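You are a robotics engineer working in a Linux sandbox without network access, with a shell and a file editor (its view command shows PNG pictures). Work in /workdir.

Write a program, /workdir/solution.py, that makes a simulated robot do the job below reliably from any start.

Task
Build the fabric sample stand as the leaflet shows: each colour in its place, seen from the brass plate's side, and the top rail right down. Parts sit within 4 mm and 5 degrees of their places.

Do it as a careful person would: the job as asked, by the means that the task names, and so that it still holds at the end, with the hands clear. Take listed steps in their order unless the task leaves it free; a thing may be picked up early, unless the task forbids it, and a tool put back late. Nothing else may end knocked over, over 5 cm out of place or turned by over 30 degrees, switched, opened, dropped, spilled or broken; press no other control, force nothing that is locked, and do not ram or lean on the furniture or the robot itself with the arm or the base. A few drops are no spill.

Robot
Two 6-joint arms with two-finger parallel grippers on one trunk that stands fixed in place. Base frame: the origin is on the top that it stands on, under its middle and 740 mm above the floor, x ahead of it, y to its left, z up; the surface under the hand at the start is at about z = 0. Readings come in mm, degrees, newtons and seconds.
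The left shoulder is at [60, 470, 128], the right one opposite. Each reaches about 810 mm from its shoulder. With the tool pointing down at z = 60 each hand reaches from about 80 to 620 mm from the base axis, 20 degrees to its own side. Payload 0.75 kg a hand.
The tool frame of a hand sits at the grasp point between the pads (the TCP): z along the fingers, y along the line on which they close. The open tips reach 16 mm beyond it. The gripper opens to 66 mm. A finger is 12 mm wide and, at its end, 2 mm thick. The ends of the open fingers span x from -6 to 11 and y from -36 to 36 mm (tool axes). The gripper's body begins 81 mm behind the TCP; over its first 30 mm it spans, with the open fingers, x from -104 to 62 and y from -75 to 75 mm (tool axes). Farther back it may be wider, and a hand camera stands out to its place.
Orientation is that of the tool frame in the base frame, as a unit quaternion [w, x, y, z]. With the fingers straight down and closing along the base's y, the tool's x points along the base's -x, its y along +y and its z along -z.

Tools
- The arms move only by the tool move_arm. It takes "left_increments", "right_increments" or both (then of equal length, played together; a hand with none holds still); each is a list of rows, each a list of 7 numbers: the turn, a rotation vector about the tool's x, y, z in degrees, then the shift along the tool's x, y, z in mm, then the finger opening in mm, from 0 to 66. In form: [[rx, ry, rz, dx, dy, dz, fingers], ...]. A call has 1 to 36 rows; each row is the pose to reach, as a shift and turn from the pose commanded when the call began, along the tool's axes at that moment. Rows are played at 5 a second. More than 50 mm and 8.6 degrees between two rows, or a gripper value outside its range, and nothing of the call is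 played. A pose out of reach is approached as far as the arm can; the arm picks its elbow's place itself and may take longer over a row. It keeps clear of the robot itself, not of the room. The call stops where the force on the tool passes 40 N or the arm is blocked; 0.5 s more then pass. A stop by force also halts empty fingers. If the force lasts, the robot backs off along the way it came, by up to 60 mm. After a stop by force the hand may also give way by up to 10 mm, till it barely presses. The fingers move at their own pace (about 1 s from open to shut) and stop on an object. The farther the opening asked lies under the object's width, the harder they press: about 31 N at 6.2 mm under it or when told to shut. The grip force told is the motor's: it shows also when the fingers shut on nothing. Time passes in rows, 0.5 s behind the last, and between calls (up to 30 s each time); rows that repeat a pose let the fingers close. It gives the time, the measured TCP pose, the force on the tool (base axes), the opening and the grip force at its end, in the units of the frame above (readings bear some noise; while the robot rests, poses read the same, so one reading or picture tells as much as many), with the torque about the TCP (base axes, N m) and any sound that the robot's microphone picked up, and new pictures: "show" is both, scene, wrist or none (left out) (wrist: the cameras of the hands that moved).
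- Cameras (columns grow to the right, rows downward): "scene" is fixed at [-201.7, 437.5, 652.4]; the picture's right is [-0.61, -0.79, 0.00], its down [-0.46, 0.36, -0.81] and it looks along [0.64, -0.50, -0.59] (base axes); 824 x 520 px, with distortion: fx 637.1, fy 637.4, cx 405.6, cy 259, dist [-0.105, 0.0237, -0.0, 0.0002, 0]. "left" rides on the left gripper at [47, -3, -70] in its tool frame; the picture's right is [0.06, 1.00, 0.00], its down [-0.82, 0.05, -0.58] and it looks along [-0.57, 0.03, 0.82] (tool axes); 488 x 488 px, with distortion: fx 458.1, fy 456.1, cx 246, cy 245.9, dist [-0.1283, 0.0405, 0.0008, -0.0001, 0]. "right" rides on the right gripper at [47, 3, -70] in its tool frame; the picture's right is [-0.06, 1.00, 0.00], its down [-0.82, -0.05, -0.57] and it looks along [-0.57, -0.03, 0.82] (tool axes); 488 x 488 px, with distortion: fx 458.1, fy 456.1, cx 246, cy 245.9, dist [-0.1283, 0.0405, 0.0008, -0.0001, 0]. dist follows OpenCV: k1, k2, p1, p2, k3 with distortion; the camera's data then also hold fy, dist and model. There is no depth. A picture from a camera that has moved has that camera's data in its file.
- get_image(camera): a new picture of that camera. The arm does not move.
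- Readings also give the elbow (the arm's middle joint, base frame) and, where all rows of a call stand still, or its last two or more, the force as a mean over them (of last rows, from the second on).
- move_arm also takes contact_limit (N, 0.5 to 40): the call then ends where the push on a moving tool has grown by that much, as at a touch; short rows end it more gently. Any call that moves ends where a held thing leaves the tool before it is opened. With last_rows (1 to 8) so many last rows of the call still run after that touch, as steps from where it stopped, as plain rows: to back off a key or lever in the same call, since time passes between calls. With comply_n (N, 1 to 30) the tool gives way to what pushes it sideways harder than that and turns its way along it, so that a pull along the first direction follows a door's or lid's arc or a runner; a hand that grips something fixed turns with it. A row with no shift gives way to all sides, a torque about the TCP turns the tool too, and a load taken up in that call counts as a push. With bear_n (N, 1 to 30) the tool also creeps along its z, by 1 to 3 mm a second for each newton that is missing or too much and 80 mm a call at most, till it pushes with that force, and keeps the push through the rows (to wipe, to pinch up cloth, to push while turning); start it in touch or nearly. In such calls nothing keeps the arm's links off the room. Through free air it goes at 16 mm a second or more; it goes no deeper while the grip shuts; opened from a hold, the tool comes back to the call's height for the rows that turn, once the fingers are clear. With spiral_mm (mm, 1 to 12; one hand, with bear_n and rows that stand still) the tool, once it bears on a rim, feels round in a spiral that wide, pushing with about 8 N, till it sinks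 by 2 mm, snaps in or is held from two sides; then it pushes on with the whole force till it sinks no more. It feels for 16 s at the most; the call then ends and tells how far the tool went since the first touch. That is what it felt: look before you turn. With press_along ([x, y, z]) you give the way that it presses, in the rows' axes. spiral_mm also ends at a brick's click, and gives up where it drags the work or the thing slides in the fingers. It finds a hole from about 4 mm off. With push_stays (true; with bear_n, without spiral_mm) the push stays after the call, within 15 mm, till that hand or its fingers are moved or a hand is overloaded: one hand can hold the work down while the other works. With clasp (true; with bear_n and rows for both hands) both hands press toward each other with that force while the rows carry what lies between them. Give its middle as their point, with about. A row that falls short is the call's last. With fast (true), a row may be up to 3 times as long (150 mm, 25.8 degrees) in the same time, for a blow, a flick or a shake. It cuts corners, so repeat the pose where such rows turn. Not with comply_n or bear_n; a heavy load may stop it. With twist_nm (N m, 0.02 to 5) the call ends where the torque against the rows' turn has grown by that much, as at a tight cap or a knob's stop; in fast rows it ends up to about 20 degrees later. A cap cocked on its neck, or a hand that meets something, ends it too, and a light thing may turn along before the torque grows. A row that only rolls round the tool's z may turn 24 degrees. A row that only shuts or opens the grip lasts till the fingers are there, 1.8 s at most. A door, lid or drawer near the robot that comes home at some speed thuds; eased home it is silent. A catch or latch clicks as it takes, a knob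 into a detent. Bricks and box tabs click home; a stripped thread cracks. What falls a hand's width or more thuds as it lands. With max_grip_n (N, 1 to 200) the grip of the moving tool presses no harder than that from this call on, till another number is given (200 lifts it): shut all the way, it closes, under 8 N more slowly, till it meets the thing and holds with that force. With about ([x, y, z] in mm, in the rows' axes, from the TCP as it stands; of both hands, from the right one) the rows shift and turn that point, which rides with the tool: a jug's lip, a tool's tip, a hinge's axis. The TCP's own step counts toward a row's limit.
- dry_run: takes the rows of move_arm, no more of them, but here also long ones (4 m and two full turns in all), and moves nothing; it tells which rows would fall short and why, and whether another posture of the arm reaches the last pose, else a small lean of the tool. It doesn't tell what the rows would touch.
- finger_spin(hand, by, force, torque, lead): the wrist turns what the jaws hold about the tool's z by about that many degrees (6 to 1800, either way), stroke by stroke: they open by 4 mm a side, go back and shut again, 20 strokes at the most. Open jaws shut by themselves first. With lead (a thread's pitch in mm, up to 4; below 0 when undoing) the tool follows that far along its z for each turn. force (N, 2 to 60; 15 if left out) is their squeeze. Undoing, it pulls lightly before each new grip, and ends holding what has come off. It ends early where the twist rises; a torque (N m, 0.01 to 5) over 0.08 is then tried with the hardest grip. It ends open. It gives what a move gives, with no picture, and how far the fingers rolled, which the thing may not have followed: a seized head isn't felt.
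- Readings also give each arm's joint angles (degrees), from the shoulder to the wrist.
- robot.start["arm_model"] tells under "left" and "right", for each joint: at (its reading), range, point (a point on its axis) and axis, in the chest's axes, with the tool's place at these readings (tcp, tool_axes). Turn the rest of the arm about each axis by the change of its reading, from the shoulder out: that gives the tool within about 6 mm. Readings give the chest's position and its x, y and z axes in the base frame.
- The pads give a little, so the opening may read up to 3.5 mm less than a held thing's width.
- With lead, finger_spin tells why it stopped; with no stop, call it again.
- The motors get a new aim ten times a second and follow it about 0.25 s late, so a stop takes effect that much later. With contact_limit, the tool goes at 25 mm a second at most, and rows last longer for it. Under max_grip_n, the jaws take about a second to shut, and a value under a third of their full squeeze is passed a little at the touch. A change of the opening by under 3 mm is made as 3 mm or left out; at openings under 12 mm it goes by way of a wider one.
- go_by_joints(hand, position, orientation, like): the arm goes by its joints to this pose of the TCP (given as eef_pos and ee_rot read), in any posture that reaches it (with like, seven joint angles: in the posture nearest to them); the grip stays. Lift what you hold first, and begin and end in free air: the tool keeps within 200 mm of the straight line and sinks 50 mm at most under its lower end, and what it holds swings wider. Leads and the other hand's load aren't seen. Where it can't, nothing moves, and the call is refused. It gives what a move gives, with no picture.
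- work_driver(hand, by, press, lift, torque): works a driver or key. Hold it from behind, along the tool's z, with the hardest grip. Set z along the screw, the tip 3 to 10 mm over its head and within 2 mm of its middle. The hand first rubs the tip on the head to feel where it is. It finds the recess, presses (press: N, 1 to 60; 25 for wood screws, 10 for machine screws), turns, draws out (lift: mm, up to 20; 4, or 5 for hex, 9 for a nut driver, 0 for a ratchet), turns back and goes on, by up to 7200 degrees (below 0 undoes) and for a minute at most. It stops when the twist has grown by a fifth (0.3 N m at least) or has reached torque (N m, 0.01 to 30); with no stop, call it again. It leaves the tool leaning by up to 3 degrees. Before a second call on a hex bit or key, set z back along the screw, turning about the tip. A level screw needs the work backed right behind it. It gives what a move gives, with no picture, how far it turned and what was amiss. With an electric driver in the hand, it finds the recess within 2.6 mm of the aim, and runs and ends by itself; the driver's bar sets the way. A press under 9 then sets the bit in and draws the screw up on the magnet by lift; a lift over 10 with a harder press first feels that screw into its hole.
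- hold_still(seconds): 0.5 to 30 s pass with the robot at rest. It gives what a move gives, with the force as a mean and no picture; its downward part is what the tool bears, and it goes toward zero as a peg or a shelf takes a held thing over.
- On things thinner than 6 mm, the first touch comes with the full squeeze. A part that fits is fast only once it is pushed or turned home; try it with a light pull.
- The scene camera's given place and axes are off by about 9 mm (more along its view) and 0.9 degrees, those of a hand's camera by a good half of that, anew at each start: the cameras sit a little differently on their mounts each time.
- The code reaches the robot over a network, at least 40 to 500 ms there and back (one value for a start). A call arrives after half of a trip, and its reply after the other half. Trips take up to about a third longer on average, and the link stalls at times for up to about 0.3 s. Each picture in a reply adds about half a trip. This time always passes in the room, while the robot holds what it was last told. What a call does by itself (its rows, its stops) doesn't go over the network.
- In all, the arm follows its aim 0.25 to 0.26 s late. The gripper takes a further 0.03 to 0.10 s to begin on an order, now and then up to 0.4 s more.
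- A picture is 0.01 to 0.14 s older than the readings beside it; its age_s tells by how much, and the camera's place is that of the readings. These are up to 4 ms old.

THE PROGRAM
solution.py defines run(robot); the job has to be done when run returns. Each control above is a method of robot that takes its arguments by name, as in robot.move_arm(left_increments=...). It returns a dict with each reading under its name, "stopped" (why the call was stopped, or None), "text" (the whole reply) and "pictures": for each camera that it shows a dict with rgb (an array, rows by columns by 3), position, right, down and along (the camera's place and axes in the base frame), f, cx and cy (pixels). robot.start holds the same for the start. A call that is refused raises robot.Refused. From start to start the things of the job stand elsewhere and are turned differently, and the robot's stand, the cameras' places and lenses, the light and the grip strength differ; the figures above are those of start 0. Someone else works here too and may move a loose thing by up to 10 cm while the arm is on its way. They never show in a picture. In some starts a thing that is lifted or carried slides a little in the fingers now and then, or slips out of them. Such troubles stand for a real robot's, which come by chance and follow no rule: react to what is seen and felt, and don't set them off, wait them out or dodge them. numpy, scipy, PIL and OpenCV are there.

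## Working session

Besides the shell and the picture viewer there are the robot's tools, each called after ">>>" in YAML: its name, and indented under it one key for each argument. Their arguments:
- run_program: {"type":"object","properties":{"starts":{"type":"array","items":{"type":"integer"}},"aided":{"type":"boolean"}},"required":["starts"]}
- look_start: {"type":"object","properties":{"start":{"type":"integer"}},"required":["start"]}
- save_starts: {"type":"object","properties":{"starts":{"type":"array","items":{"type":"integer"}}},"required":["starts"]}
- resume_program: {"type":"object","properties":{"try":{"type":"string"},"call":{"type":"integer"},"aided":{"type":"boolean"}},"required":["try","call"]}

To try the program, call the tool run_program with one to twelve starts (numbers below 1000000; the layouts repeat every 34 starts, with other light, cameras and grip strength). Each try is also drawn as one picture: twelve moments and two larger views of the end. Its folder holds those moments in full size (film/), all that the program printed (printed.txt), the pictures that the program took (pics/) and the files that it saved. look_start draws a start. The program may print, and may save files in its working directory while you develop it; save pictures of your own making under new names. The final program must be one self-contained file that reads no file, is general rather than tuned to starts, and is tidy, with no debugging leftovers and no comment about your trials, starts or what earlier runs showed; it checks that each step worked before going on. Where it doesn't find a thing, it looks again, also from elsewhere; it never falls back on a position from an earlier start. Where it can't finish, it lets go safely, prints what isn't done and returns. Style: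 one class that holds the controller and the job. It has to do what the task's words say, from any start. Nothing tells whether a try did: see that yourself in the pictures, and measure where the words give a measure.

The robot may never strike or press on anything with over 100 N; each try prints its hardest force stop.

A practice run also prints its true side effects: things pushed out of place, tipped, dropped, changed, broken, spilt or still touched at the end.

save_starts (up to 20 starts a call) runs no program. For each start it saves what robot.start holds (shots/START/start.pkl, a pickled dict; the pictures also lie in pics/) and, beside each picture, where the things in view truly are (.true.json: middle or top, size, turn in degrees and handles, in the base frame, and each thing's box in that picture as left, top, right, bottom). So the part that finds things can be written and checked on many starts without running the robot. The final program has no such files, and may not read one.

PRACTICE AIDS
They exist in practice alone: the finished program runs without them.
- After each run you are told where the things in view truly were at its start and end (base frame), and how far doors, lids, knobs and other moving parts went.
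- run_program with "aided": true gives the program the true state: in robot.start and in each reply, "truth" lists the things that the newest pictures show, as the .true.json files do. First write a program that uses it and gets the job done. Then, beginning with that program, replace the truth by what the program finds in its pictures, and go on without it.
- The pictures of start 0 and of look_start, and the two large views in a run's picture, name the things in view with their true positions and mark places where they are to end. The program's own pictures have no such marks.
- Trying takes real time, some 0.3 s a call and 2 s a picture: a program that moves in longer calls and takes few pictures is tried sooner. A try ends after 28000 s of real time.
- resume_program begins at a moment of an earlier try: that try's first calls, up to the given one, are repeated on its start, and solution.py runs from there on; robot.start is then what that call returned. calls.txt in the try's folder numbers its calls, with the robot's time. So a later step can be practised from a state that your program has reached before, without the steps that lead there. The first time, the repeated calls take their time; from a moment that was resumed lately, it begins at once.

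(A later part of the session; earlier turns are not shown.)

```bash
cd /workdir; cat src/f_handling.py src/g_job.py; cat dev/harness.py dev/s5.py dev/mk.sh dev/sum.py
```

```text
    # ------------------------------------------------------------------ handling parts

    def ways(self, name, seat):
        """For each hand and grip that can serve a seat: the cost, and how low the hand can bring the part."""
        pose, fixed, found = self.pose(seat.parent) @ seat.local, self.scenery(name), {}
        heights = np.r_[np.arange(seat.rim + 20, 0, -4), 0]
        for index, grip in enumerate(self.grips[self.nodes[name].kind]):
            tools = np.array([shift(z=height) @ pose @ grip.tool for height in heights])
            hands = [hand for hand in SIDE if inverse(hand, tools[0]) is not None]
            if not hands:
                continue
            bodies = self.hand_bodies(np.eye(4), grip.width) + self.hand_bodies(np.eye(4), grip.width + 12)[1:]
            free = np.cumprod(separation(bodies, tools, fixed, 10) > 2.5).sum()
            if not free or heights[free - 1] > seat.fall:
                continue
            for hand in hands:
                postures = [inverse(hand, tool) for tool in (tools[0], tools[free - 1], backed_off(tools[free - 1]))]
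                if all(q is not None for q in postures):
                    q = np.array(postures)
                    cost = (max(0, 65 - q[:, 2].min()) / 60 + max(0, 30 - q[:, 4].min()) / 30
                            + np.abs(q[:, (3, 5)]).sum(1).max() / 600 + heights[free - 1] / 150)
                    found[hand, index] = cost + grip.cost / 2, heights[free - 1]
        return found

    def plan(self, name, seat, stops):
        """The next move of a part toward its seat: hand, grip, seat and the height of letting go, or None.

        Where no hand can do it in one move, the part goes to one of the stops first.
        """
        node = self.nodes[name]
        source = self.ways(name, make_seat(None, self.pose(name), rim=16))
        goals = [(turned, self.ways(name, turned)) for turned in both_ways(seat)]

        def moves(start, ends):
            return [(start[way][0] + end[way][0] + target.cost, way, target, end[way][1])
                    for target, end in ends for way in start.keys() & end.keys()]

        options = moves(source, goals)
        for stop in stops if source else ():
            if any(cost < 2.2 for cost, *_ in options):
                break
            ends = [(turned, self.ways(name, turned)) for turned in both_ways(stop)]
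            onward = min((cost for cost, *_ in moves(ends[0][1], goals)), default=None)
            if onward is not None:
                options += [(1 + (cost + onward) / 2, *rest) for cost, *rest in moves(source, ends)]
        if not options:
            return None
        _, (hand, index), target, height = min(options, key=lambda option: option[0])
        return hand, self.grips[node.kind][index], target, height

    def approach(self, hand, hover, goal):
        """Goes to a pose from which the hand is to work toward the goal; the other arm makes room."""
        path = [inverse(hand, pose, REACH + 8) for pose in (hover, goal)]
        if any(q is None for q in path):
            return False
        bodies = self.arm_bodies(OTHER[hand])
        frames = np.array([links(hand, q) for q in path])
        gaps = separation(self.hand_bodies(np.eye(4), OPEN), frames[:, 5], bodies), self.room(hand, path[:1], bodies)
        if np.concatenate(gaps).min() > 35 and self.travel(hand, path[0]):
            return True
        self.park(OTHER[hand])
        return self.travel(hand, path[0])

    def take(self, hand, name, grip):
        """Picks a part up. False if it is not where it was last seen, or if the fingers miss it."""
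        goal = self.pose(name) @ grip.tool
        self.arms[hand].gap = OPEN
        if not self.approach(hand, backed_off(goal), goal):
            return False
        names = self.family(self.nodes[name].parent or name)
        self.loosen(names[0], np.multiply((1, 1, 0, 0, 0, 0.3), 0.1 if names[0] == "base" else 2), shift(*goal[:3, 3]))
        self.loosen(name, (0.7, 0.7, 0.2, 0.5, 0.5, 1))
        if self.fit(self.view(hand), names)[name] < 0.55:
            return False
        goal = self.pose(name) @ grip.tool
        self.fingers(hand, grip.width + 14)
        self.slide(hand, goal @ shift(z=-34))
        self.trim(hand, goal @ shift(z=-34), np.zeros(3), 1.5)
        self.slide(hand, goal)
        self.trim(hand, goal, np.zeros(3), 1.0, 3)
        if norm(self.pose(hand)[:3, 3] - goal[:3, 3]) < 5:
            self.fingers(hand, 0)
        if not -5 < self.arms[hand].opening - grip.width < 3:
            self.let_go(hand, grip)
            return False
        self.arms[hand].grip = grip
        slip = coords(inv(self.pose(hand)) @ goal) * (1, 0, 1, 0, 1, 0)
        self.attach(name, hand, frame(slip) @ inv(grip.tool), np.zeros(6))
        self.loosen(name, (1, 0.3, 1, 0.3, 1.5, 0.3), self.pose(hand))
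        self.slide(hand, shift(z=42) @ self.pose(hand), 4)
        return True

    def let_go(self, hand, grip):
        self.arms[hand].grip = None
        self.fingers(hand, grip.width + 12)
        self.slide(hand, backed_off(self.pose(hand)))
        self.arms[hand].gap = OPEN

    def watch(self, hand, name, view, slack):
        """Measures where a held part is against the stand, allowing that it has slid by the slack."""
        if view is None:
            return False
        self.loosen(OTHER[hand] + " posture", (1, 1, 1, 0.15, 0.15, 0.15))
        self.fit(view, self.family("base"))
        for give in sorted({slack, 6}):
            self.loosen(name, np.multiply((0.5, 0.05, 0.5, 0.1, 1, 0.1), give), self.pose(hand))
            self.loosen(name, (0, 0, give, 0, 0, 0))
            if self.fit(view, [name], 0.6)[name]:
                return True
        return False

    def leave(self, hand, name, seat, lowest):
        """Brings a held part into a seat; the other hand's camera watches it from two sides. False if it is not in."""
        other, shape = OTHER[hand], self.shape(name)
        ends = np.outer((-0.9, 0.9), (0, shape.high[1], 0))
        front = slab(0, shape.high[1] + 4, (seat.rim + 3, seat.rim + 30, seat.rim + 20 + shape.high[2] / 2))
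        front += (self.pose(seat.parent) @ seat.local)[:3, 3] - (shape.high[0] + 4, 0, 0)

        def tool(height):
            return shift(z=height) @ self.pose(seat.parent) @ seat.local @ inv(self.pose(name)) @ self.pose(hand)

        def observe(swing):
            return self.look(other, front, 250 + 0.8 * shape.high[1], SIDE[hand] * swing, 24)

        def lined_up():
            return self.trim(hand, tool(seat.rim + 5), put(inv(self.pose(hand)) @ self.pose(name), ends), 0.7)

        def enters(depth, least):
            self.slide(hand, tool(max(seat.rim - depth, -4)), 3, learn=False)
            return self.pose(hand)[2, 3] - tool(0)[2, 3] < max(seat.rim - least, 3)

        if not self.approach(hand, tool(seat.rim + 25), tool(lowest)):
            return False
        for first, second in ((10, 58), (58, 10), (15, 50), (50, 0), (25, 65), (58, 10), (10, 58)):
            self.loosen(hand + " posture", (1.5, 1.5, 1.5, 0.3, 0.3, 0.3))
            if not self.watch(hand, name, observe(first), 6):
                continue
            self.fit(self.view(hand), [name], 0.6)
            self.slide(hand, tool(seat.rim + 5), 5)
            lined_up()
            if not self.watch(hand, name, self.view(other), 0.5):
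                continue
            self.watch(hand, name, observe(second), 0)
            if not lined_up() and self.watch(hand, name, self.view(other), 0.2):
                lined_up()
            if enters(7, 1) and enters(14, 6):
                break
            self.slide(hand, tool(seat.rim + 20), 4, learn=False)
            self.loosen(name, (0, 0.5, 0, 1.5, 0, 1.5), self.pose(hand))
        else:
            return False
        self.slide(hand, tool(lowest or -3), 3, learn=False)
        self.attach(name, seat.parent, seat.local, (0.5, 0.5, 2, 0.7, 0.5, 1))
        self.let_go(hand, self.arms[hand].grip)
        return self.fit(self.view(other), self.family(seat.parent or name))[name] > 0.55

    # ------------------------------------------------------------------ the job

    def seated(self, name, seat):
        """Whether the model has the part in this seat, with no corner more than 3 mm out."""
        shape, own = self.shape(name), self.pose(name)
        corners = slab(*np.c_[shape.low, shape.high])
        return self.nodes[name].parent == seat.parent and any(
            norm(put(own, corners) - put(self.pose(seat.parent) @ way.local, corners), axis=1).max() < 3 + 0.01 * shape.high[2]
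            for way in both_ways(seat))

    def clearings(self, name):
        """Free places on the table in front of the base, to stand a part on."""
        x = self.pose("base")[0, 3]
        poses = np.array([shift(x - ahead, y) for ahead in (130, 170) for y in (0, -60, 60, -120, 120)])
        free = separation([(self.shape(name), np.eye(4))], poses, self.things(name)) > 25
        return [make_seat(None, pose) for pose in poses[free][:3]]

    def recover(self, name):
        for hand in SIDE:
            if self.load(hand):
                return False
        for hand, arm in self.arms.items():
            if arm.gap < OPEN:
                self.slide(hand, backed_off(self.pose(hand)))
                self.fingers(hand, OPEN)
            self.park(hand)
        holder = self.nodes[name].parent or name
        pose = self.pose(holder)
        hand = "left" if pose[1, 3] > -50 else "right"
        if holder != "rail" and "rack" not in holder:
            for hand in SIDE:
                self.look(hand, pose[None, :3, 3] * (1, 1, 0), 430, self.heading(hand, pose[:3, 3]), 62, floor=215)
                self.park(hand)
            return False
        spots = pose[:2, 3] + np.array([(0, 0), (0, 90), (0, -90), (-90, 0)])
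        return bool(self.find(hand, holder, "grey" if "rack" in holder else "dark wood", spots,
                              coords(pose)[5] + np.arange(-60, 61, 4)))

    def install(self, name, seat, stops):
        """Brings a part into its seat, by way of stops if need be, and tries again after a mishap."""
        for _ in range(8):
            move = self.plan(name, seat, stops or self.clearings(name))
            try:
                done = move and self.take(move[0], name, move[1]) and self.leave(move[0], name, *move[2:])
            except InterruptedError as mishap:
                print(mishap)
                done = False
            if done and self.seated(name, seat):
                return True
            if not done and not self.recover(name):
                return False
        return False

    def steps(self):
        """The leaflet's steps: what is to be fitted, the part, its seat, and seats that can serve as stops."""
        sockets = [make_seat("base", shift(0, PITCH * k, SOCKET_FLOOR), BASE_TOP - SOCKET_FLOOR) for k in range(-2, 3)]
        steps = [(f"post {k + 1}", f"post {4 - k}", sockets[k], sockets[k + 1:]) for k in range(5)]
        colours, names = sum(ROWS, ()), list(self.tints)
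        misfits = [[norm(self.tints[name] - shades(TINT[colour])) for name in names] for colour in colours]
        top = SOCKET_FLOOR + POST_HEIGHT
        for k, tile in zip(*linear_sum_assignment(misfits)):
            floor = BASE_TOP + TILE_SIDE * (k // 4)
            seat = make_seat("base", shift(0, PITCH * (1.5 - k % 4), floor), top - floor, top - floor - 25)
            steps.append((f"the {colours[k]} tile", names[tile], seat, []))
        return steps + [("the rail", "rail", make_seat("base", shift(z=top - RAIL_POCKET), RAIL_POCKET), [])]

    def build(self):
        if not self.survey():
            print("Not done: a part of the kit was not found, so nothing is fitted.")
            return
        steps = self.steps()
        for k, (_, name, seat, stops) in enumerate(steps):
            if not self.install(name, seat, stops):
                print("Not fitted:", ", ".join(step[0] for step in steps[k:]))
                break
        else:
            print("The stand is built.")
        for hand in SIDE:
            self.park(hand)


def run(robot):
    StandBuilder(robot).build()

import pickle, time, os, copy, traceback
np.set_printoptions(suppress=True,linewidth=200,precision=2)
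class Tap:
    def __init__(s,robot): s.r=robot; s.start=robot.start; s.Refused=robot.Refused; s.n=CALL0; s.last=robot.start; s.truth={}
    def __getattr__(s,k):
        f=getattr(s.r,k)
        def g(**kw):
            r=f(**kw); s.n+=1; s.last=r; return r
        return g
class Dev(StandBuilder):
    def __init__(s,robot):
        s.out=open('out.txt','w',buffering=1); s.nv=0; s.t0=time.process_time(); os.makedirs('v',exist_ok=True); s.moves=[]
        if RESUME:
            s.robot=Tap(robot); s.shapes=make_shapes(); s.grips=make_grips(); vars(s).update(pickle.load(open(RESUME,'rb'))); s.read(robot.start)
        else: super().__init__(Tap(robot))
    def log(s,*a): print(f"[{s.robot.n} t{s.robot.last.get('t',0):.0f} c{time.process_time()-s.t0:.0f}]",*a,file=s.out)
    def dump(s): return {k:copy.deepcopy(v) for k,v in vars(s).items() if k not in('robot','shapes','grips','out','t0','moves','rgb','nv')}
    def mark(s,tag):
        pickle.dump(s.dump(),open(f'state_{s.robot.n}.pkl','wb')); s.log('MARK',tag)
    def view(s,hand):
        v=super().view(hand); s.nv+=1; v.n=s.nv; v.rgb=s.robot.last['pictures'][hand]['rgb']; v.k=0
        pickle.dump((hand,s.robot.last,s.dump()),open(f'v/{s.nv:03d}.pkl','wb')); return v
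    def draw(b,view,names,text):
        im=np.ascontiguousarray(view.rgb[:,:,::-1]); s=b.outline(view,names)
        if len(s.owner):
            _,px,n,_=b.linearise(view,s); t,f=b.edges_near(view,px,n,2); g=f&(norm(t-px,axis=1)<1)
            for p,k,r in zip(px,g,s.rim): cv2.circle(im,tuple(int(v) for v in p*16),18,((0,255,0) if r else (255,255,0)) if k else ((0,0,255) if r else (255,0,255)),-1,cv2.LINE_AA,4)
        im=im[::-1,::-1].copy(); cv2.putText(im,f'{view.n} {text}',(5,22),0,0.7,(0,0,255),2); cv2.imwrite(f'v/{view.n:03d}.jpg',im)
    def fit(s,view,names,*a,**k):
        m0=inv(s.pose(view.eye))@s.pose(names[0]); r=super().fit(view,names,*a,**k)
        if not getattr(s,'quiet',0):
            s.log('fit',view.n,view.eye[0],{k:round(float(v),2) for k,v in r.items()},coords(inv(m0)@inv(s.pose(view.eye))@s.pose(names[0])).round(1)); s.draw(view,names,f'{view.eye[0]} {names[0]} {r[names[0]]:.2f}')
        return r
    def spot(s,view,name,*a,**k):
        s.quiet=1; r=super().spot(view,name,*a,**k); s.quiet=0; s.log('spot',view.n,name,round(r,2),coords(s.pose(name)).round(1)); s.draw(view,s.family(name),f'{name} {r:.2f}'); return r
    def follow(s,hand,path,**k):
        q0=s.joints(hand); r=super().follow(hand,path,**k); a=s.arms[hand]; s.moves.append((hand,q0,path[-1],s.joints(hand),a.leads.copy(),a.way.copy(),len(path)))
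        if not r: s.log('STOPPED',hand,s.robot.last['stopped'],[l for l in s.robot.last['text'].split('\n') if 'reach' in l],s.robot.last[hand+'_ft_force'])
        return r
    def route(s,hand,goal):
        r=super().route(hand,goal)
        if r is None: s.log('NO ROUTE',hand,s.joints(hand),goal)
        return r
    def vantage(s,hand,*a,**k):
        r=super().vantage(hand,*a,**k)
        if r is None: s.log('NO VANTAGE',hand,a)
        return r
    def true(s,word,near):
        T=[t for t in s.robot.last.get('truth',[]) if word in t['name']]
        if not T: return None
        t=min(T,key=lambda t:norm(np.array(t['centre'])-near)); return t['centre'],t['yaw'],t['tilt']
    def tru(s,name):
        k=s.nodes[name].kind; w={'post':'grooved','tile':'fabric tile','rail':'top rail'}[k]; c=put(s.pose(name),(s.shape(name).low+s.shape(name).high)/2); t=s.true(w,c)
        return f'est {c.round(1)} {coords(s.pose(name))[3:].round(1)} true {t}'
    def rel(s,name):
        return coords(inv(s.pose(s.seat.parent)@s.seat.local)@s.pose(name)).round(1)
    def plan(s,name,*a,**k):
        r=super().plan(name,*a,**k)
        if r is None: s.log('NO PLAN',name)
        else: s.log('PLAN',name,r[0],'lean',round(math.degrees(math.acos(-r[1].tool[2,2]))),r[1].tool[:2,0].round(1),'to',coords(s.pose(r[2].parent)@r[2].local).round(),'fall',r[3])
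        return r
    def take(s,hand,name,grip):
        s.seat=None; r=super().take(hand,name,grip); s.log('TAKE',name,r,s.arms[hand].opening,coords(grip.tool@inv(s.pose(hand))@s.pose(name)).round(1)); return r
    def install(s,name,*a):
        r=super().install(name,*a); s.log('INSTALL',name,r); s.mark(name); return r
    def survey(s):
        if RESUME: return True
        r=super().survey(); s.log('TINTS',{k:v.round(2).tolist() for k,v in s.tints.items()}); s.mark('survey'); return r
    def steps(s):
        r=super().steps(); s.log('STEPS',[x[:2] for x in r[5:13]]); return [x for x in r if not(RESUME and s.seated(x[1],x[2]))]
    def recover(s,name,*a):
        s.seat=None; s.log('RECOVER',name); s.mark('mishap'); r=super().recover(name,*a); s.log('RECOVERED',name,r); return r
    def leave(s,hand,name,seat,lowest):
        s.seat=seat; s.held=name; r=super().leave(hand,name,seat,lowest); s.log('LEAVE',name,r,s.rel(name),s.tru(name)); s.seat=None; return r
    def watch(s,hand,name,*a):
        r=super().watch(hand,name,*a); s.log('  watch',r,'hd',round(math.degrees(math.atan2(*s.pose(OTHER[hand]+' eye')[1::-1,2]))),'rel',s.rel(name),'slip',coords(inv(s.nodes[name].local)@inv(s.pose(hand))@s.pose(name)).round(1),s.tru(name)); return r
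    def slide(s,hand,goal,*a,**k):
        r=super().slide(hand,goal,*a,**k)
        if getattr(s,'seat',None) and s.load(hand): s.log('  slid',s.rel(s.held),s.robot.last[hand+'_ft_force'],s.arms[hand].opening)
        return r
    def trim(s,hand,goal,tip,*a,**k):
        n=s.robot.n; r=super().trim(hand,goal,tip,*a,**k); s.log('  trim',s.robot.n-n,(put(s.pose(hand),tip)-put(goal,tip)).round(1).ravel(),coords(s.pose(hand)@inv(goal))[3:].round(1)); return r
    def read(s,reply):
        for l in reply.get('text','').split('\n'):
            if any(w in l.lower() for w in('sound','thud','click','left the','slip')) and hasattr(s,'out') and 'robot' in vars(s): s.log('HEARD',l[:200])
        if reply.get('stopped') and hasattr(s,'out') and 'robot' in vars(s): s.log('STOP',reply['stopped'],[reply[h+'_opening'] for h in SIDE],[reply[h+'_eef_pos'] for h in SIDE])
        return super().read(reply)
def run(robot):
    b=Dev(robot)
    try: script(b)
    except Exception: b.log(traceback.format_exc()); raise
    finally: pickle.dump(b.moves,open('moves.pkl','wb'))
def script(b): b.build()
#!/bin/bash
# usage: mk.sh script.py [run call]
cd /workdir; cat src/[a-z]_*.py > solution.py
if [ -n "$2" ]; then echo "RESUME='/workdir/runs/$2/state_$3.pkl'; CALL0=$3" >> solution.py; else echo "RESUME=None; CALL0=0" >> solution.py; fi
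cat dev/harness.py $1 >> solution.py; python3 -m py_compile solution.py
import re,sys,glob
for f in sorted(glob.glob(f'runs/{sys.argv[1]}_*/out.txt')):
    L=open(f).read().split('\n'); print('==',f.split('/')[1],L[-2][:40]); out=[]
    for l in L:
        if ' PLAN ' in l and 'NO PLAN' not in l: plan=l; n=0; w=0; prev=None
        if re.search('STOP|RECOVER|NO |HEARD|Traceback|Error|(TAKE|LEAVE|INSTALL).* False|SEEK|PUSH',l): print('   ',l[:170])
        if 'watch False' in l: w+=1
        m=re.search(r'slid \[([^\]]*)\]',l)
        if m and prev and 'trim' in prev: n+=1
        if 'LEAVE' in l:
            g=re.search(r'PLAN (.*) (left|right) lean (\d+)',plan); out.append(f"{g[1].replace('left ','L').replace('right ','R').replace('tile ','').replace('post ','p')}{g[2][0]}{g[3]}:{n}"+(f'w{w}' if w else ''))
        if 'fit' not in l and 'watch' not in l: prev=l
    print('   ',' '.join(out))
```

```bash
cd /workdir; python3 dev/sum.py 019; grep -n "PLAN" runs/019_start11/out.txt; awk '/PLAN post 2/,0' runs/019_start11/out.txt | grep -v " fit " | cut -c1-230 | head -120
```

```text
== 019_start10 [526 t1499 c73] MARK rail
    p4l60:2 p4r15:1 p3l60:1 p2l45:1 p1l35:2 p0l35:1 R1r30:1 L2l40:1 L0r30:1 R3r0:1 L3l30:1 R2r10:1 R0r0:1 L1r40:1 railr0:1
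== 019_start11 [311 t687 c45] MARK post 2
    [311 t687 c45] LEAVE post 2 False [-2.3  0.1 39.1  0.2  0.5  0. ] est [338.7 -54.5 123.4] [ 0.3  0.5 -1. ] true ([333.0, -49.0, 124.0], -92.0, 2)
    [311 t687 c45] RECOVER post 2
    [311 t687 c45] RECOVERED post 2 False
    [311 t687 c45] INSTALL post 2 False
    p4l60:1 p3l45:6 p2l35:7
== 019_start12 [600 t1505 c79] MARK rail
    p4l60:4 p3l45:5 p2l35:1 p1l25:1 p0l35:1 R1r40:1 L2l30:1 L0l40:1 R3r0:1 L3l10:1 R2r20:1w1 R0r10:1 L1l0:1 L1r0:1 railr10:1
== 019_start13 [573 t1393 c85] MARK rail
    p4l45:1 p4r15:1 p3l35:6 p2l35:1 p1l35:1 p0l15:1 R1r40:1 L2l20:1 L0l20:1 R3r0:1 L3l10:1 R2r30:1 R0r20:1 L1l40:1 railr20:2
== 019_start14 [549 t1305 c80] MARK rail
    p4l60:1 p3l45:1 p2l35:2 p1l15:2 p0l25:2 R1r40:1 L2l30:1 L0l40:1 R3r0:1 L3l10:1 R2r20:1 R0r10:1 L1l0:1 L1r0:1 railr10:1
== 019_start4 [398 t946 c56] MARK left tile 0
    [390 t912 c55] LEAVE left tile 0 False [-0.1 -0.  -1.2  0.  -0.1 -0. ] est [ 337.9 -134.6   61.2] [-0.  -0.1 -0.2] true ([334.0, -134.0, 62.0], -90.0, 0)
    [390 t912 c55] RECOVER left tile 0
    [398 t946 c56] RECOVERED left tile 0 False
    [398 t946 c56] INSTALL left tile 0 False
    p4l60:3 p4r15:1 p3l60:3 p2l45:1 p1l35:1 p0l45:1 R1r30:1 L2r40:1 L0r40:1
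== 019_start5 [615 t1424 c83] MARK rail
    p4l60:1 p3l45:5 p2l35:6 p1l25:1 p0l25:1 R1r40:1 L2l30:1 L0l40:1 R3r0:1 L3l10:1 R2r20:1 R0r10:1 L1l0:1 L1r0:1 railr10:1
== 019_start7 [274 t705 c47] MARK post 1
    [274 t705 c47] LEAVE post 1 False [-0.2  1.7 39.5  0.3 -0.  -0.1] est [338.5  20.7 124.3] [ 0.3  0.2 -0. ] true ([337.0, 21.0, 123.0], -91.0, 2)
    [274 t705 c47] RECOVER post 1
    [274 t705 c47] RECOVERED post 1 False
    [274 t705 c47] INSTALL post 1 False
    p4l60:1 p3l45:1 p2l35:1 p1l15:7
24:[48 t151 c17] PLAN post 4 left lean 60 [0.  0.5] to [ 340. -190.   11.    0.    0.   -1.] fall 0.0
53:[83 t235 c20] PLAN post 3 left lean 45 [0.  0.7] to [ 340. -122.   11.    0.    0.   -1.] fall 0.0
177:[202 t476 c31] PLAN post 2 left lean 35 [0.  0.8] to [340. -54.  11.   0.  -0.  -1.] fall 0.0
[202 t476 c31] PLAN post 2 left lean 35 [0.  0.8] to [340. -54.  11.   0.  -0.  -1.] fall 0.0
[206 t486 c31]   trim 0 [1.2 1.4 1.6] [ 0.2 -0.7  0.2]
[208 t490 c31]   trim 1 [-0.3  0.1  1.2] [-0.2  0.1  0.2]
[210 t495 c31] TAKE post 2 True 20.9 [ 0.   0.4 -2.   0.2  0.  -0. ]
[213 t504 c32]   watch True hd 15 rel [ 1.1 -0.9 46.5 -0.  -0.3  1. ] slip [ 0.7 -0.6  2.  -0.3 -0.3  0.7] est [341.1 -55.1 130.7] [ 0.1 -0.3  0. ] true ([335.0, -51.0, 130.0], -90.0, 0)
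[215 t508 c32]   slid [ 0.1 -1.9 27.3 -0.   0.   0.1] [2.0, -3.3, 6.1] 20.9
[220 t514 c32]   trim 5 [-1.1  0.7 -0.6 -1.1  0.7 -0.5] [0.3 0.4 0.1]
[221 t515 c33]   watch True hd 15 rel [-1.6  1.  25.9  0.4  0.5  0.1] slip [ 0.9  0.8 -0.  -0.3 -0.3  0.7] est [339.4 -53.6 110.2] [ 0.5  0.5 -0.9] true ([333.0, -49.0, 110.0], -91.0, 1)
[223 t522 c33]   watch True hd 58 rel [-2.9  0.9 25.3  0.5  0.5  0. ] slip [ 0.9  0.8 -0.1 -0.3 -0.3  0.7] est [338.2 -53.8 109.5] [ 0.6  0.5 -1. ] true ([333.0, -50.0, 109.0], -91.0, 1)
[224 t524 c33]   trim 1 [ 0.2  0.1 -0.8  0.3  0.1 -0.7] [ 0.2 -0.1 -0.2]
[225 t525 c33]   watch True hd 58 rel [ 0.6  0.2 26.6  0.3 -0.1 -0.3] slip [ 0.9  1.  -0.2 -0.2 -0.3  0.6] est [340.9 -54.3 110.9] [ 0.4 -0.1 -1.3] true ([335.0, -50.0, 111.0], -91.0, 0)
[225 t525 c33]   trim 0 [ 0.5  0.2 -0.4  0.6  0.2 -0.3] [ 0.3 -0.1 -0.3]
[226 t527 c33]   slid [ 1.9 -2.1 22.2 -0.7 -0.3  0.2] [10.8, -16.1, 3.6] 20.9
[227 t529 c33]   slid [-0.3  0.5 42.5 -0.1 -0.   0. ] [-1.2, 2.1, -8.7] 20.9
[229 t532 c34]   watch True hd 58 rel [-0.2  0.5 45.8  0.1 -0.2 -0.1] slip [ 1.   1.3 -0.   0.1 -0.3  0.5] est [340.1 -53.8 130.1] [ 0.2 -0.2 -1.1] true ([335.0, -49.0, 130.0], -91.0, 0)
[231 t535 c34]   slid [ 1.3 -0.8 29.  -0.1 -0.3 -0.2] [1.8, -2.9, 4.7] 20.9
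[232 t536 c34]   trim 1 [-0.2  0.5 -1.1 -0.2  0.5 -1. ] [0.2 0.1 0.1]
[233 t537 c34]   watch True hd 58 rel [-0.4  0.9 25.3  0.2  0.2  0. ] slip [ 0.9  1.6  0.1  0.1 -0.3  0.5] est [340.3 -53.6 109.5] [ 0.3  0.2 -1. ] true ([335.0, -49.0, 109.0], -91.0, 0)
[235 t546 c35]   watch True hd 8 rel [-0.9  1.7 23.   0.3  0.4  0.3] slip [ 1.   1.4  0.1  0.  -0.3  0.6] est [340.2 -52.8 107.2] [ 0.4  0.4 -0.8] true ([335.0, -48.0, 107.0], -91.0, 1)
[237 t549 c35]   trim 2 [-0.4  0.  -0.9 -0.5  0.  -0.9] [-0.   0.1  0.2]
[238 t550 c35]   watch True hd 8 rel [-0.5 -0.1 26.9 -0.1  0.1  0.4] slip [ 1.   1.5  0.2  0.  -0.3  0.7] est [340.1 -54.2 111.2] [-0.   0.1 -0.7] true ([335.0, -50.0, 111.0], -91.0, 0)
[238 t550 c35]   trim 0 [-0.4 -0.1 -0.1 -0.5 -0.1 -0.1] [-0.1  0.1  0.4]
[239 t552 c35]   slid [ 1.6 -2.5 21.8 -0.7 -0.2  0.3] [0.5, -0.6, 8.8] 20.9
[240 t555 c35]   slid [-1.   1.  41.5  0.1 -0.1 -0.3] [0.8, -1.7, -7.4] 20.9
[242 t559 c36]   watch True hd 16 rel [ 1.2  3.6 44.   1.5 -1.  -0.4] slip [ 2.5  4.8  0.3  1.7 -1.   0.7] est [340.4 -52.6 128.2] [ 1.6 -1.  -1.4] true ([334.0, -48.0, 128.0], -91.0, 1)
[244 t562 c37]   slid [ 2.1 -1.7 31.8 -0.4 -0.6 -0.2] [13.2, -17.4, 3.5] 20.9
[245 t564 c37]   trim 1 [-0.5  0.1  0.2 -0.4  0.1  0.3] [ 0.   0.  -0.1]
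[246 t564 c37]   watch True hd 16 rel [-0.5 -0.1 26.8  0.   0.1 -0.2] slip [ 0.9  4.3 -0.7  1.4 -0.3  0.8] est [340.  -54.3 111. ] [ 0.1  0.1 -1.2] true ([334.0, -50.0, 111.0], -91.0, 0)
[248 t570 c37]   watch True hd 50 rel [-1.6  0.4 25.6  0.2  0.3 -0.4] slip [ 0.8  4.4 -0.7  1.4 -0.2  0.6] est [339.2 -54.  109.8] [ 0.3  0.3 -1.4] true ([333.0, -50.0, 110.0], -91.0, 0)
[250 t573 c37]   trim 2 [ 0.7 -0.4  0.9  0.7 -0.4  0.8] [-0.3  0.   0. ]
[251 t574 c38]   watch True hd 50 rel [ 0.8 -0.1 28.1 -0.2  0.  -0. ] slip [ 0.8  4.5 -0.6  1.5 -0.2  0.5] est [341.3 -54.1 112.4] [-0.1  0.  -1.1] true ([336.0, -50.0, 112.0], -91.0, 0)
[254 t579 c38]   trim 3 [ 0.1  0.1 -0.4  0.1  0.1 -0.4] [-0.1 -0.   0.2]
[255 t581 c38]   slid [ 1.4 -2.7 21.3 -0.6 -0.3  0.2] [3.7, -3.0, 9.4] 20.9
[256 t584 c38]   slid [-1.8  1.3 41.6  0.2  0.2 -0.3] [-2.9, 0.7, -8.3] 20.9
[258 t586 c38]   watch True hd 50 rel [-1.   4.  43.1  1.3  0.1 -0.6] slip [ 0.7  7.4 -0.4  2.7 -0.2  0.3] est [339.6 -51.9 127.4] [ 1.4  0.1 -1.6] true ([334.0, -48.0, 127.0], -91.0, 1)
[260 t590 c38]   slid [-0.5 -1.1 29.4 -0.2 -0.1 -0.2] [11.6, -17.6, 2.3] 20.9
[261 t591 c38]   trim 1 [ 0.1  0.5 -2.3  0.1  0.5 -2.2] [ 0.2  0.  -0.1]
[262 t592 c39]   watch True hd 50 rel [ 0.2  0.3 24.6  0.1  0.1 -0. ] slip [ 0.9  7.1  0.7  2.8 -0.3  0.3] est [340.7 -54.1 108.9] [ 0.2  0.1 -1. ] true ([335.0, -50.0, 109.0], -91.0, 0)
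[264 t599 c40]   watch True hd 9 rel [ 1.   0.1 24.3  0.2  0.   0.1] slip [ 1.   7.   0.7  2.8 -0.3  0.4] est [341.4 -54.3 108.6] [ 0.3 -0.  -0.9] true ([336.0, -50.0, 108.0], -91.0, 0)
[266 t602 c40]   trim 2 [-0.2 -0.   1.2 -0.2 -0.   1.2] [-0.1  0.2  0.1]
[267 t603 c41]   watch True hd 9 rel [ 0.1 -0.4 28.7 -0.2  0.1  0.2] slip [ 1.   6.8  0.7  2.7 -0.3  0.5] est [340.7 -54.3 113. ] [-0.1  0.1 -0.8] true ([335.0, -50.0, 113.0], -91.0, 1)
[267 t603 c41]   trim 0 [ 0.1 -0.4  1.8  0.  -0.4  1.7] [-0.2  0.1  0.2]
[268 t606 c41]   slid [ 1.4 -3.6 21.4 -0.7 -0.3  0.2] [6.9, -7.2, 11.0] 20.9
[269 t609 c41]   slid [-1.1  1.4 38.7  0.3  0.   0.1] [0.3, 0.6, -8.5] 20.9
[271 t612 c41]   watch True hd 25 rel [ 0.7  3.9 41.3  1.7 -0.6 -0.4] slip [ 1.9 10.   1.2  4.2 -0.7  0.1] est [340.4 -52.5 125.5] [ 1.8 -0.6 -1.5] true ([334.0, -48.0, 125.0], -91.0, 1)
[273 t615 c41]   slid [ 1.2 -1.4 28.3 -0.1 -0.5 -0.2] [11.5, -18.0, 1.6] 20.9
[276 t619 c41]   trim 3 [ 0.3 -0.1 -0.5  0.3 -0.1 -0.6] [-0.   0.1  0. ]
[277 t620 c41]   watch True hd 25 rel [ 0.6 -1.  26.2 -0.3 -0.  -0.1] slip [ 1.2  9.6  0.7  4.  -0.4  0. ] est [341.  -54.9 110.4] [-0.2 -0.  -1.1] true ([335.0, -50.0, 110.0], -90.0, 1)
[279 t627 c42]   watch True hd 59 rel [ 0.2 -0.5 24.7 -0.2  0.3  0.1] slip [ 1.1  9.7  0.6  4.1 -0.4  0. ] est [341.  -54.5 109. ] [-0.1  0.3 -1. ] true ([335.0, -50.0, 109.0], -90.0, 1)
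[279 t627 c42]   trim 0 [ 0.2 -0.6 -2.3  0.2 -0.6 -2.3] [-0.2  0.3  0.1]
[280 t629 c42]   slid [ 1.8 -3.3 21.2 -0.9 -0.   0.3] [7.1, -7.7, 10.4] 20.9
[281 t632 c42]   slid [-2.1  1.8 37.6  0.3  0.1 -0.3] [0.8, -1.1, -8.4] 20.9
[283 t635 c42]   watch True hd 58 rel [-1.6  3.8 39.7  1.5 -0.   0. ] slip [ 1.1 12.5  1.1  5.4 -0.4  0.3] est [338.8 -52.3 124. ] [ 1.6 -0.  -1. ] true ([333.0, -48.0, 124.0], -91.0, 1)
[285 t638 c42]   slid [ 1.3 -0.4 28.1 -0.  -0.4  0.1] [2.4, -3.4, 5.4] 20.9
[286 t639 c42]   trim 1 [-0.5  0.5 -0.4 -0.5  0.5 -0.4] [ 0.1 -0.1 -0. ]
[287 t640 c43]   watch True hd 58 rel [-0.7  0.8 26.3  0.1 -0.  -0.1] slip [ 1.1 12.5  0.9  5.3 -0.4  0.3] est [339.7 -53.6 110.6] [ 0.2 -0.  -1.1] true ([334.0, -49.0, 111.0], -91.0, 0)
[289 t648 c44]   watch True hd 18 rel [-1.   1.4 24.6  0.3  0.1 -0.1] slip [ 1.2 12.4  0.9  5.3 -0.4  0.3] est [339.6 -53.2 108.9] [ 0.4  0.1 -1.1] true ([334.0, -49.0, 109.0], -91.0, 0)
[294 t655 c44]   trim 5 [0.5 0.7 0.3 0.6 0.7 0.4] [ 0.1 -0.2 -0.3]
[295 t655 c44]   watch True hd 18 rel [ 0.4  0.5 27.2  0.1 -0.3 -0.3] slip [ 1.2 12.3  0.8  5.3 -0.4  0.3] est [340.5 -53.8 111.5] [ 0.2 -0.3 -1.4] true ([335.0, -49.0, 111.0], -91.0, 0)
[295 t655 c44]   trim 0 [0.4 0.5 0.2 0.5 0.5 0.2] [ 0.1 -0.3 -0.3]
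[296 t658 c44]   slid [ 1.  -3.  21.2 -0.6 -0.3 -0.2] [4.1, -4.1, 8.8] 20.9
[297 t660 c44]   slid [-1.2  1.5 39.7  0.2  0.2  0.2] [0.6, 0.3, -9.8] 20.9
[299 t664 c44]   watch True hd 8 rel [ 1.1  4.4 42.   1.6 -0.9  1.7] slip [ 3.3 15.7  1.4  6.7 -1.4  1.8] est [340.5 -51.9 126.2] [ 1.7 -0.9  0.7] true ([334.0, -48.0, 126.0], -91.0, 1)
[301 t667 c45]   slid [ 1.5 -1.6 29.2 -0.3 -0.2  0.2] [1.9, -2.6, 5.5] 20.9
[304 t671 c45]   trim 3 [-0.5  0.4 -1.  -0.5  0.4 -0.9] [0.1 0.3 0.1]
[305 t672 c45]   watch True hd 8 rel [-1.1  0.1 25.1  0.1  0.2  0.2] slip [ 1.8 14.6  1.   6.5 -0.7  1.6] est [339.6 -54.3 109.4] [ 0.2  0.2 -0.9] true ([333.0, -50.0, 110.0], -92.0, 1)
[307 t679 c45]   watch True hd 58 rel [-3.2  0.6 23.   0.3  0.6 -0.3] slip [ 1.6 14.7  0.9  6.5 -0.7  1.3] est [338.  -54.  107.2] [ 0.4  0.6 -1.3] true ([332.0, -50.0, 107.0], -92.0, 1)
[308 t681 c45]   trim 1 [ 0.1  0.2 -1.1  0.2  0.2 -1.1] [-0.   0.  -0.2]
[309 t682 c45]   watch True hd 58 rel [ 0.4  0.3 26.4  0.  -0.  -0.5] slip [ 1.6 14.8  1.   6.6 -0.6  1.1] est [340.9 -54.  110.6] [ 0.1 -0.  -1.5] true ([335.0, -50.0, 111.0], -92.0, 0)
[309 t682 c45]   trim 0 [ 0.3  0.3 -0.6  0.5  0.3 -0.6] [ 0.  -0.  -0.5]
[310 t685 c45]   slid [ 1.  -6.7 22.8 -1.3  0.2  0.5] [8.7, -10.4, 12.4] 20.9
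[311 t687 c45]   slid [-2.3  0.1 39.1  0.2  0.5  0. ] [0.0, 0.2, -8.3] 20.9
[311 t687 c45] LEAVE post 2 False [-2.3  0.1 39.1  0.2  0.5  0. ] est [338.7 -54.5 123.4] [ 0.3  0.5 -1. ] true ([333.0, -49.0, 124.0], -92.0, 2)
[311 t687 c45] RECOVER post 2
[311 t687 c45] MARK mishap
[311 t687 c45] RECOVERED post 2 False
[311 t687 c45] INSTALL post 2 False
[311 t687 c45] MARK post 2
```

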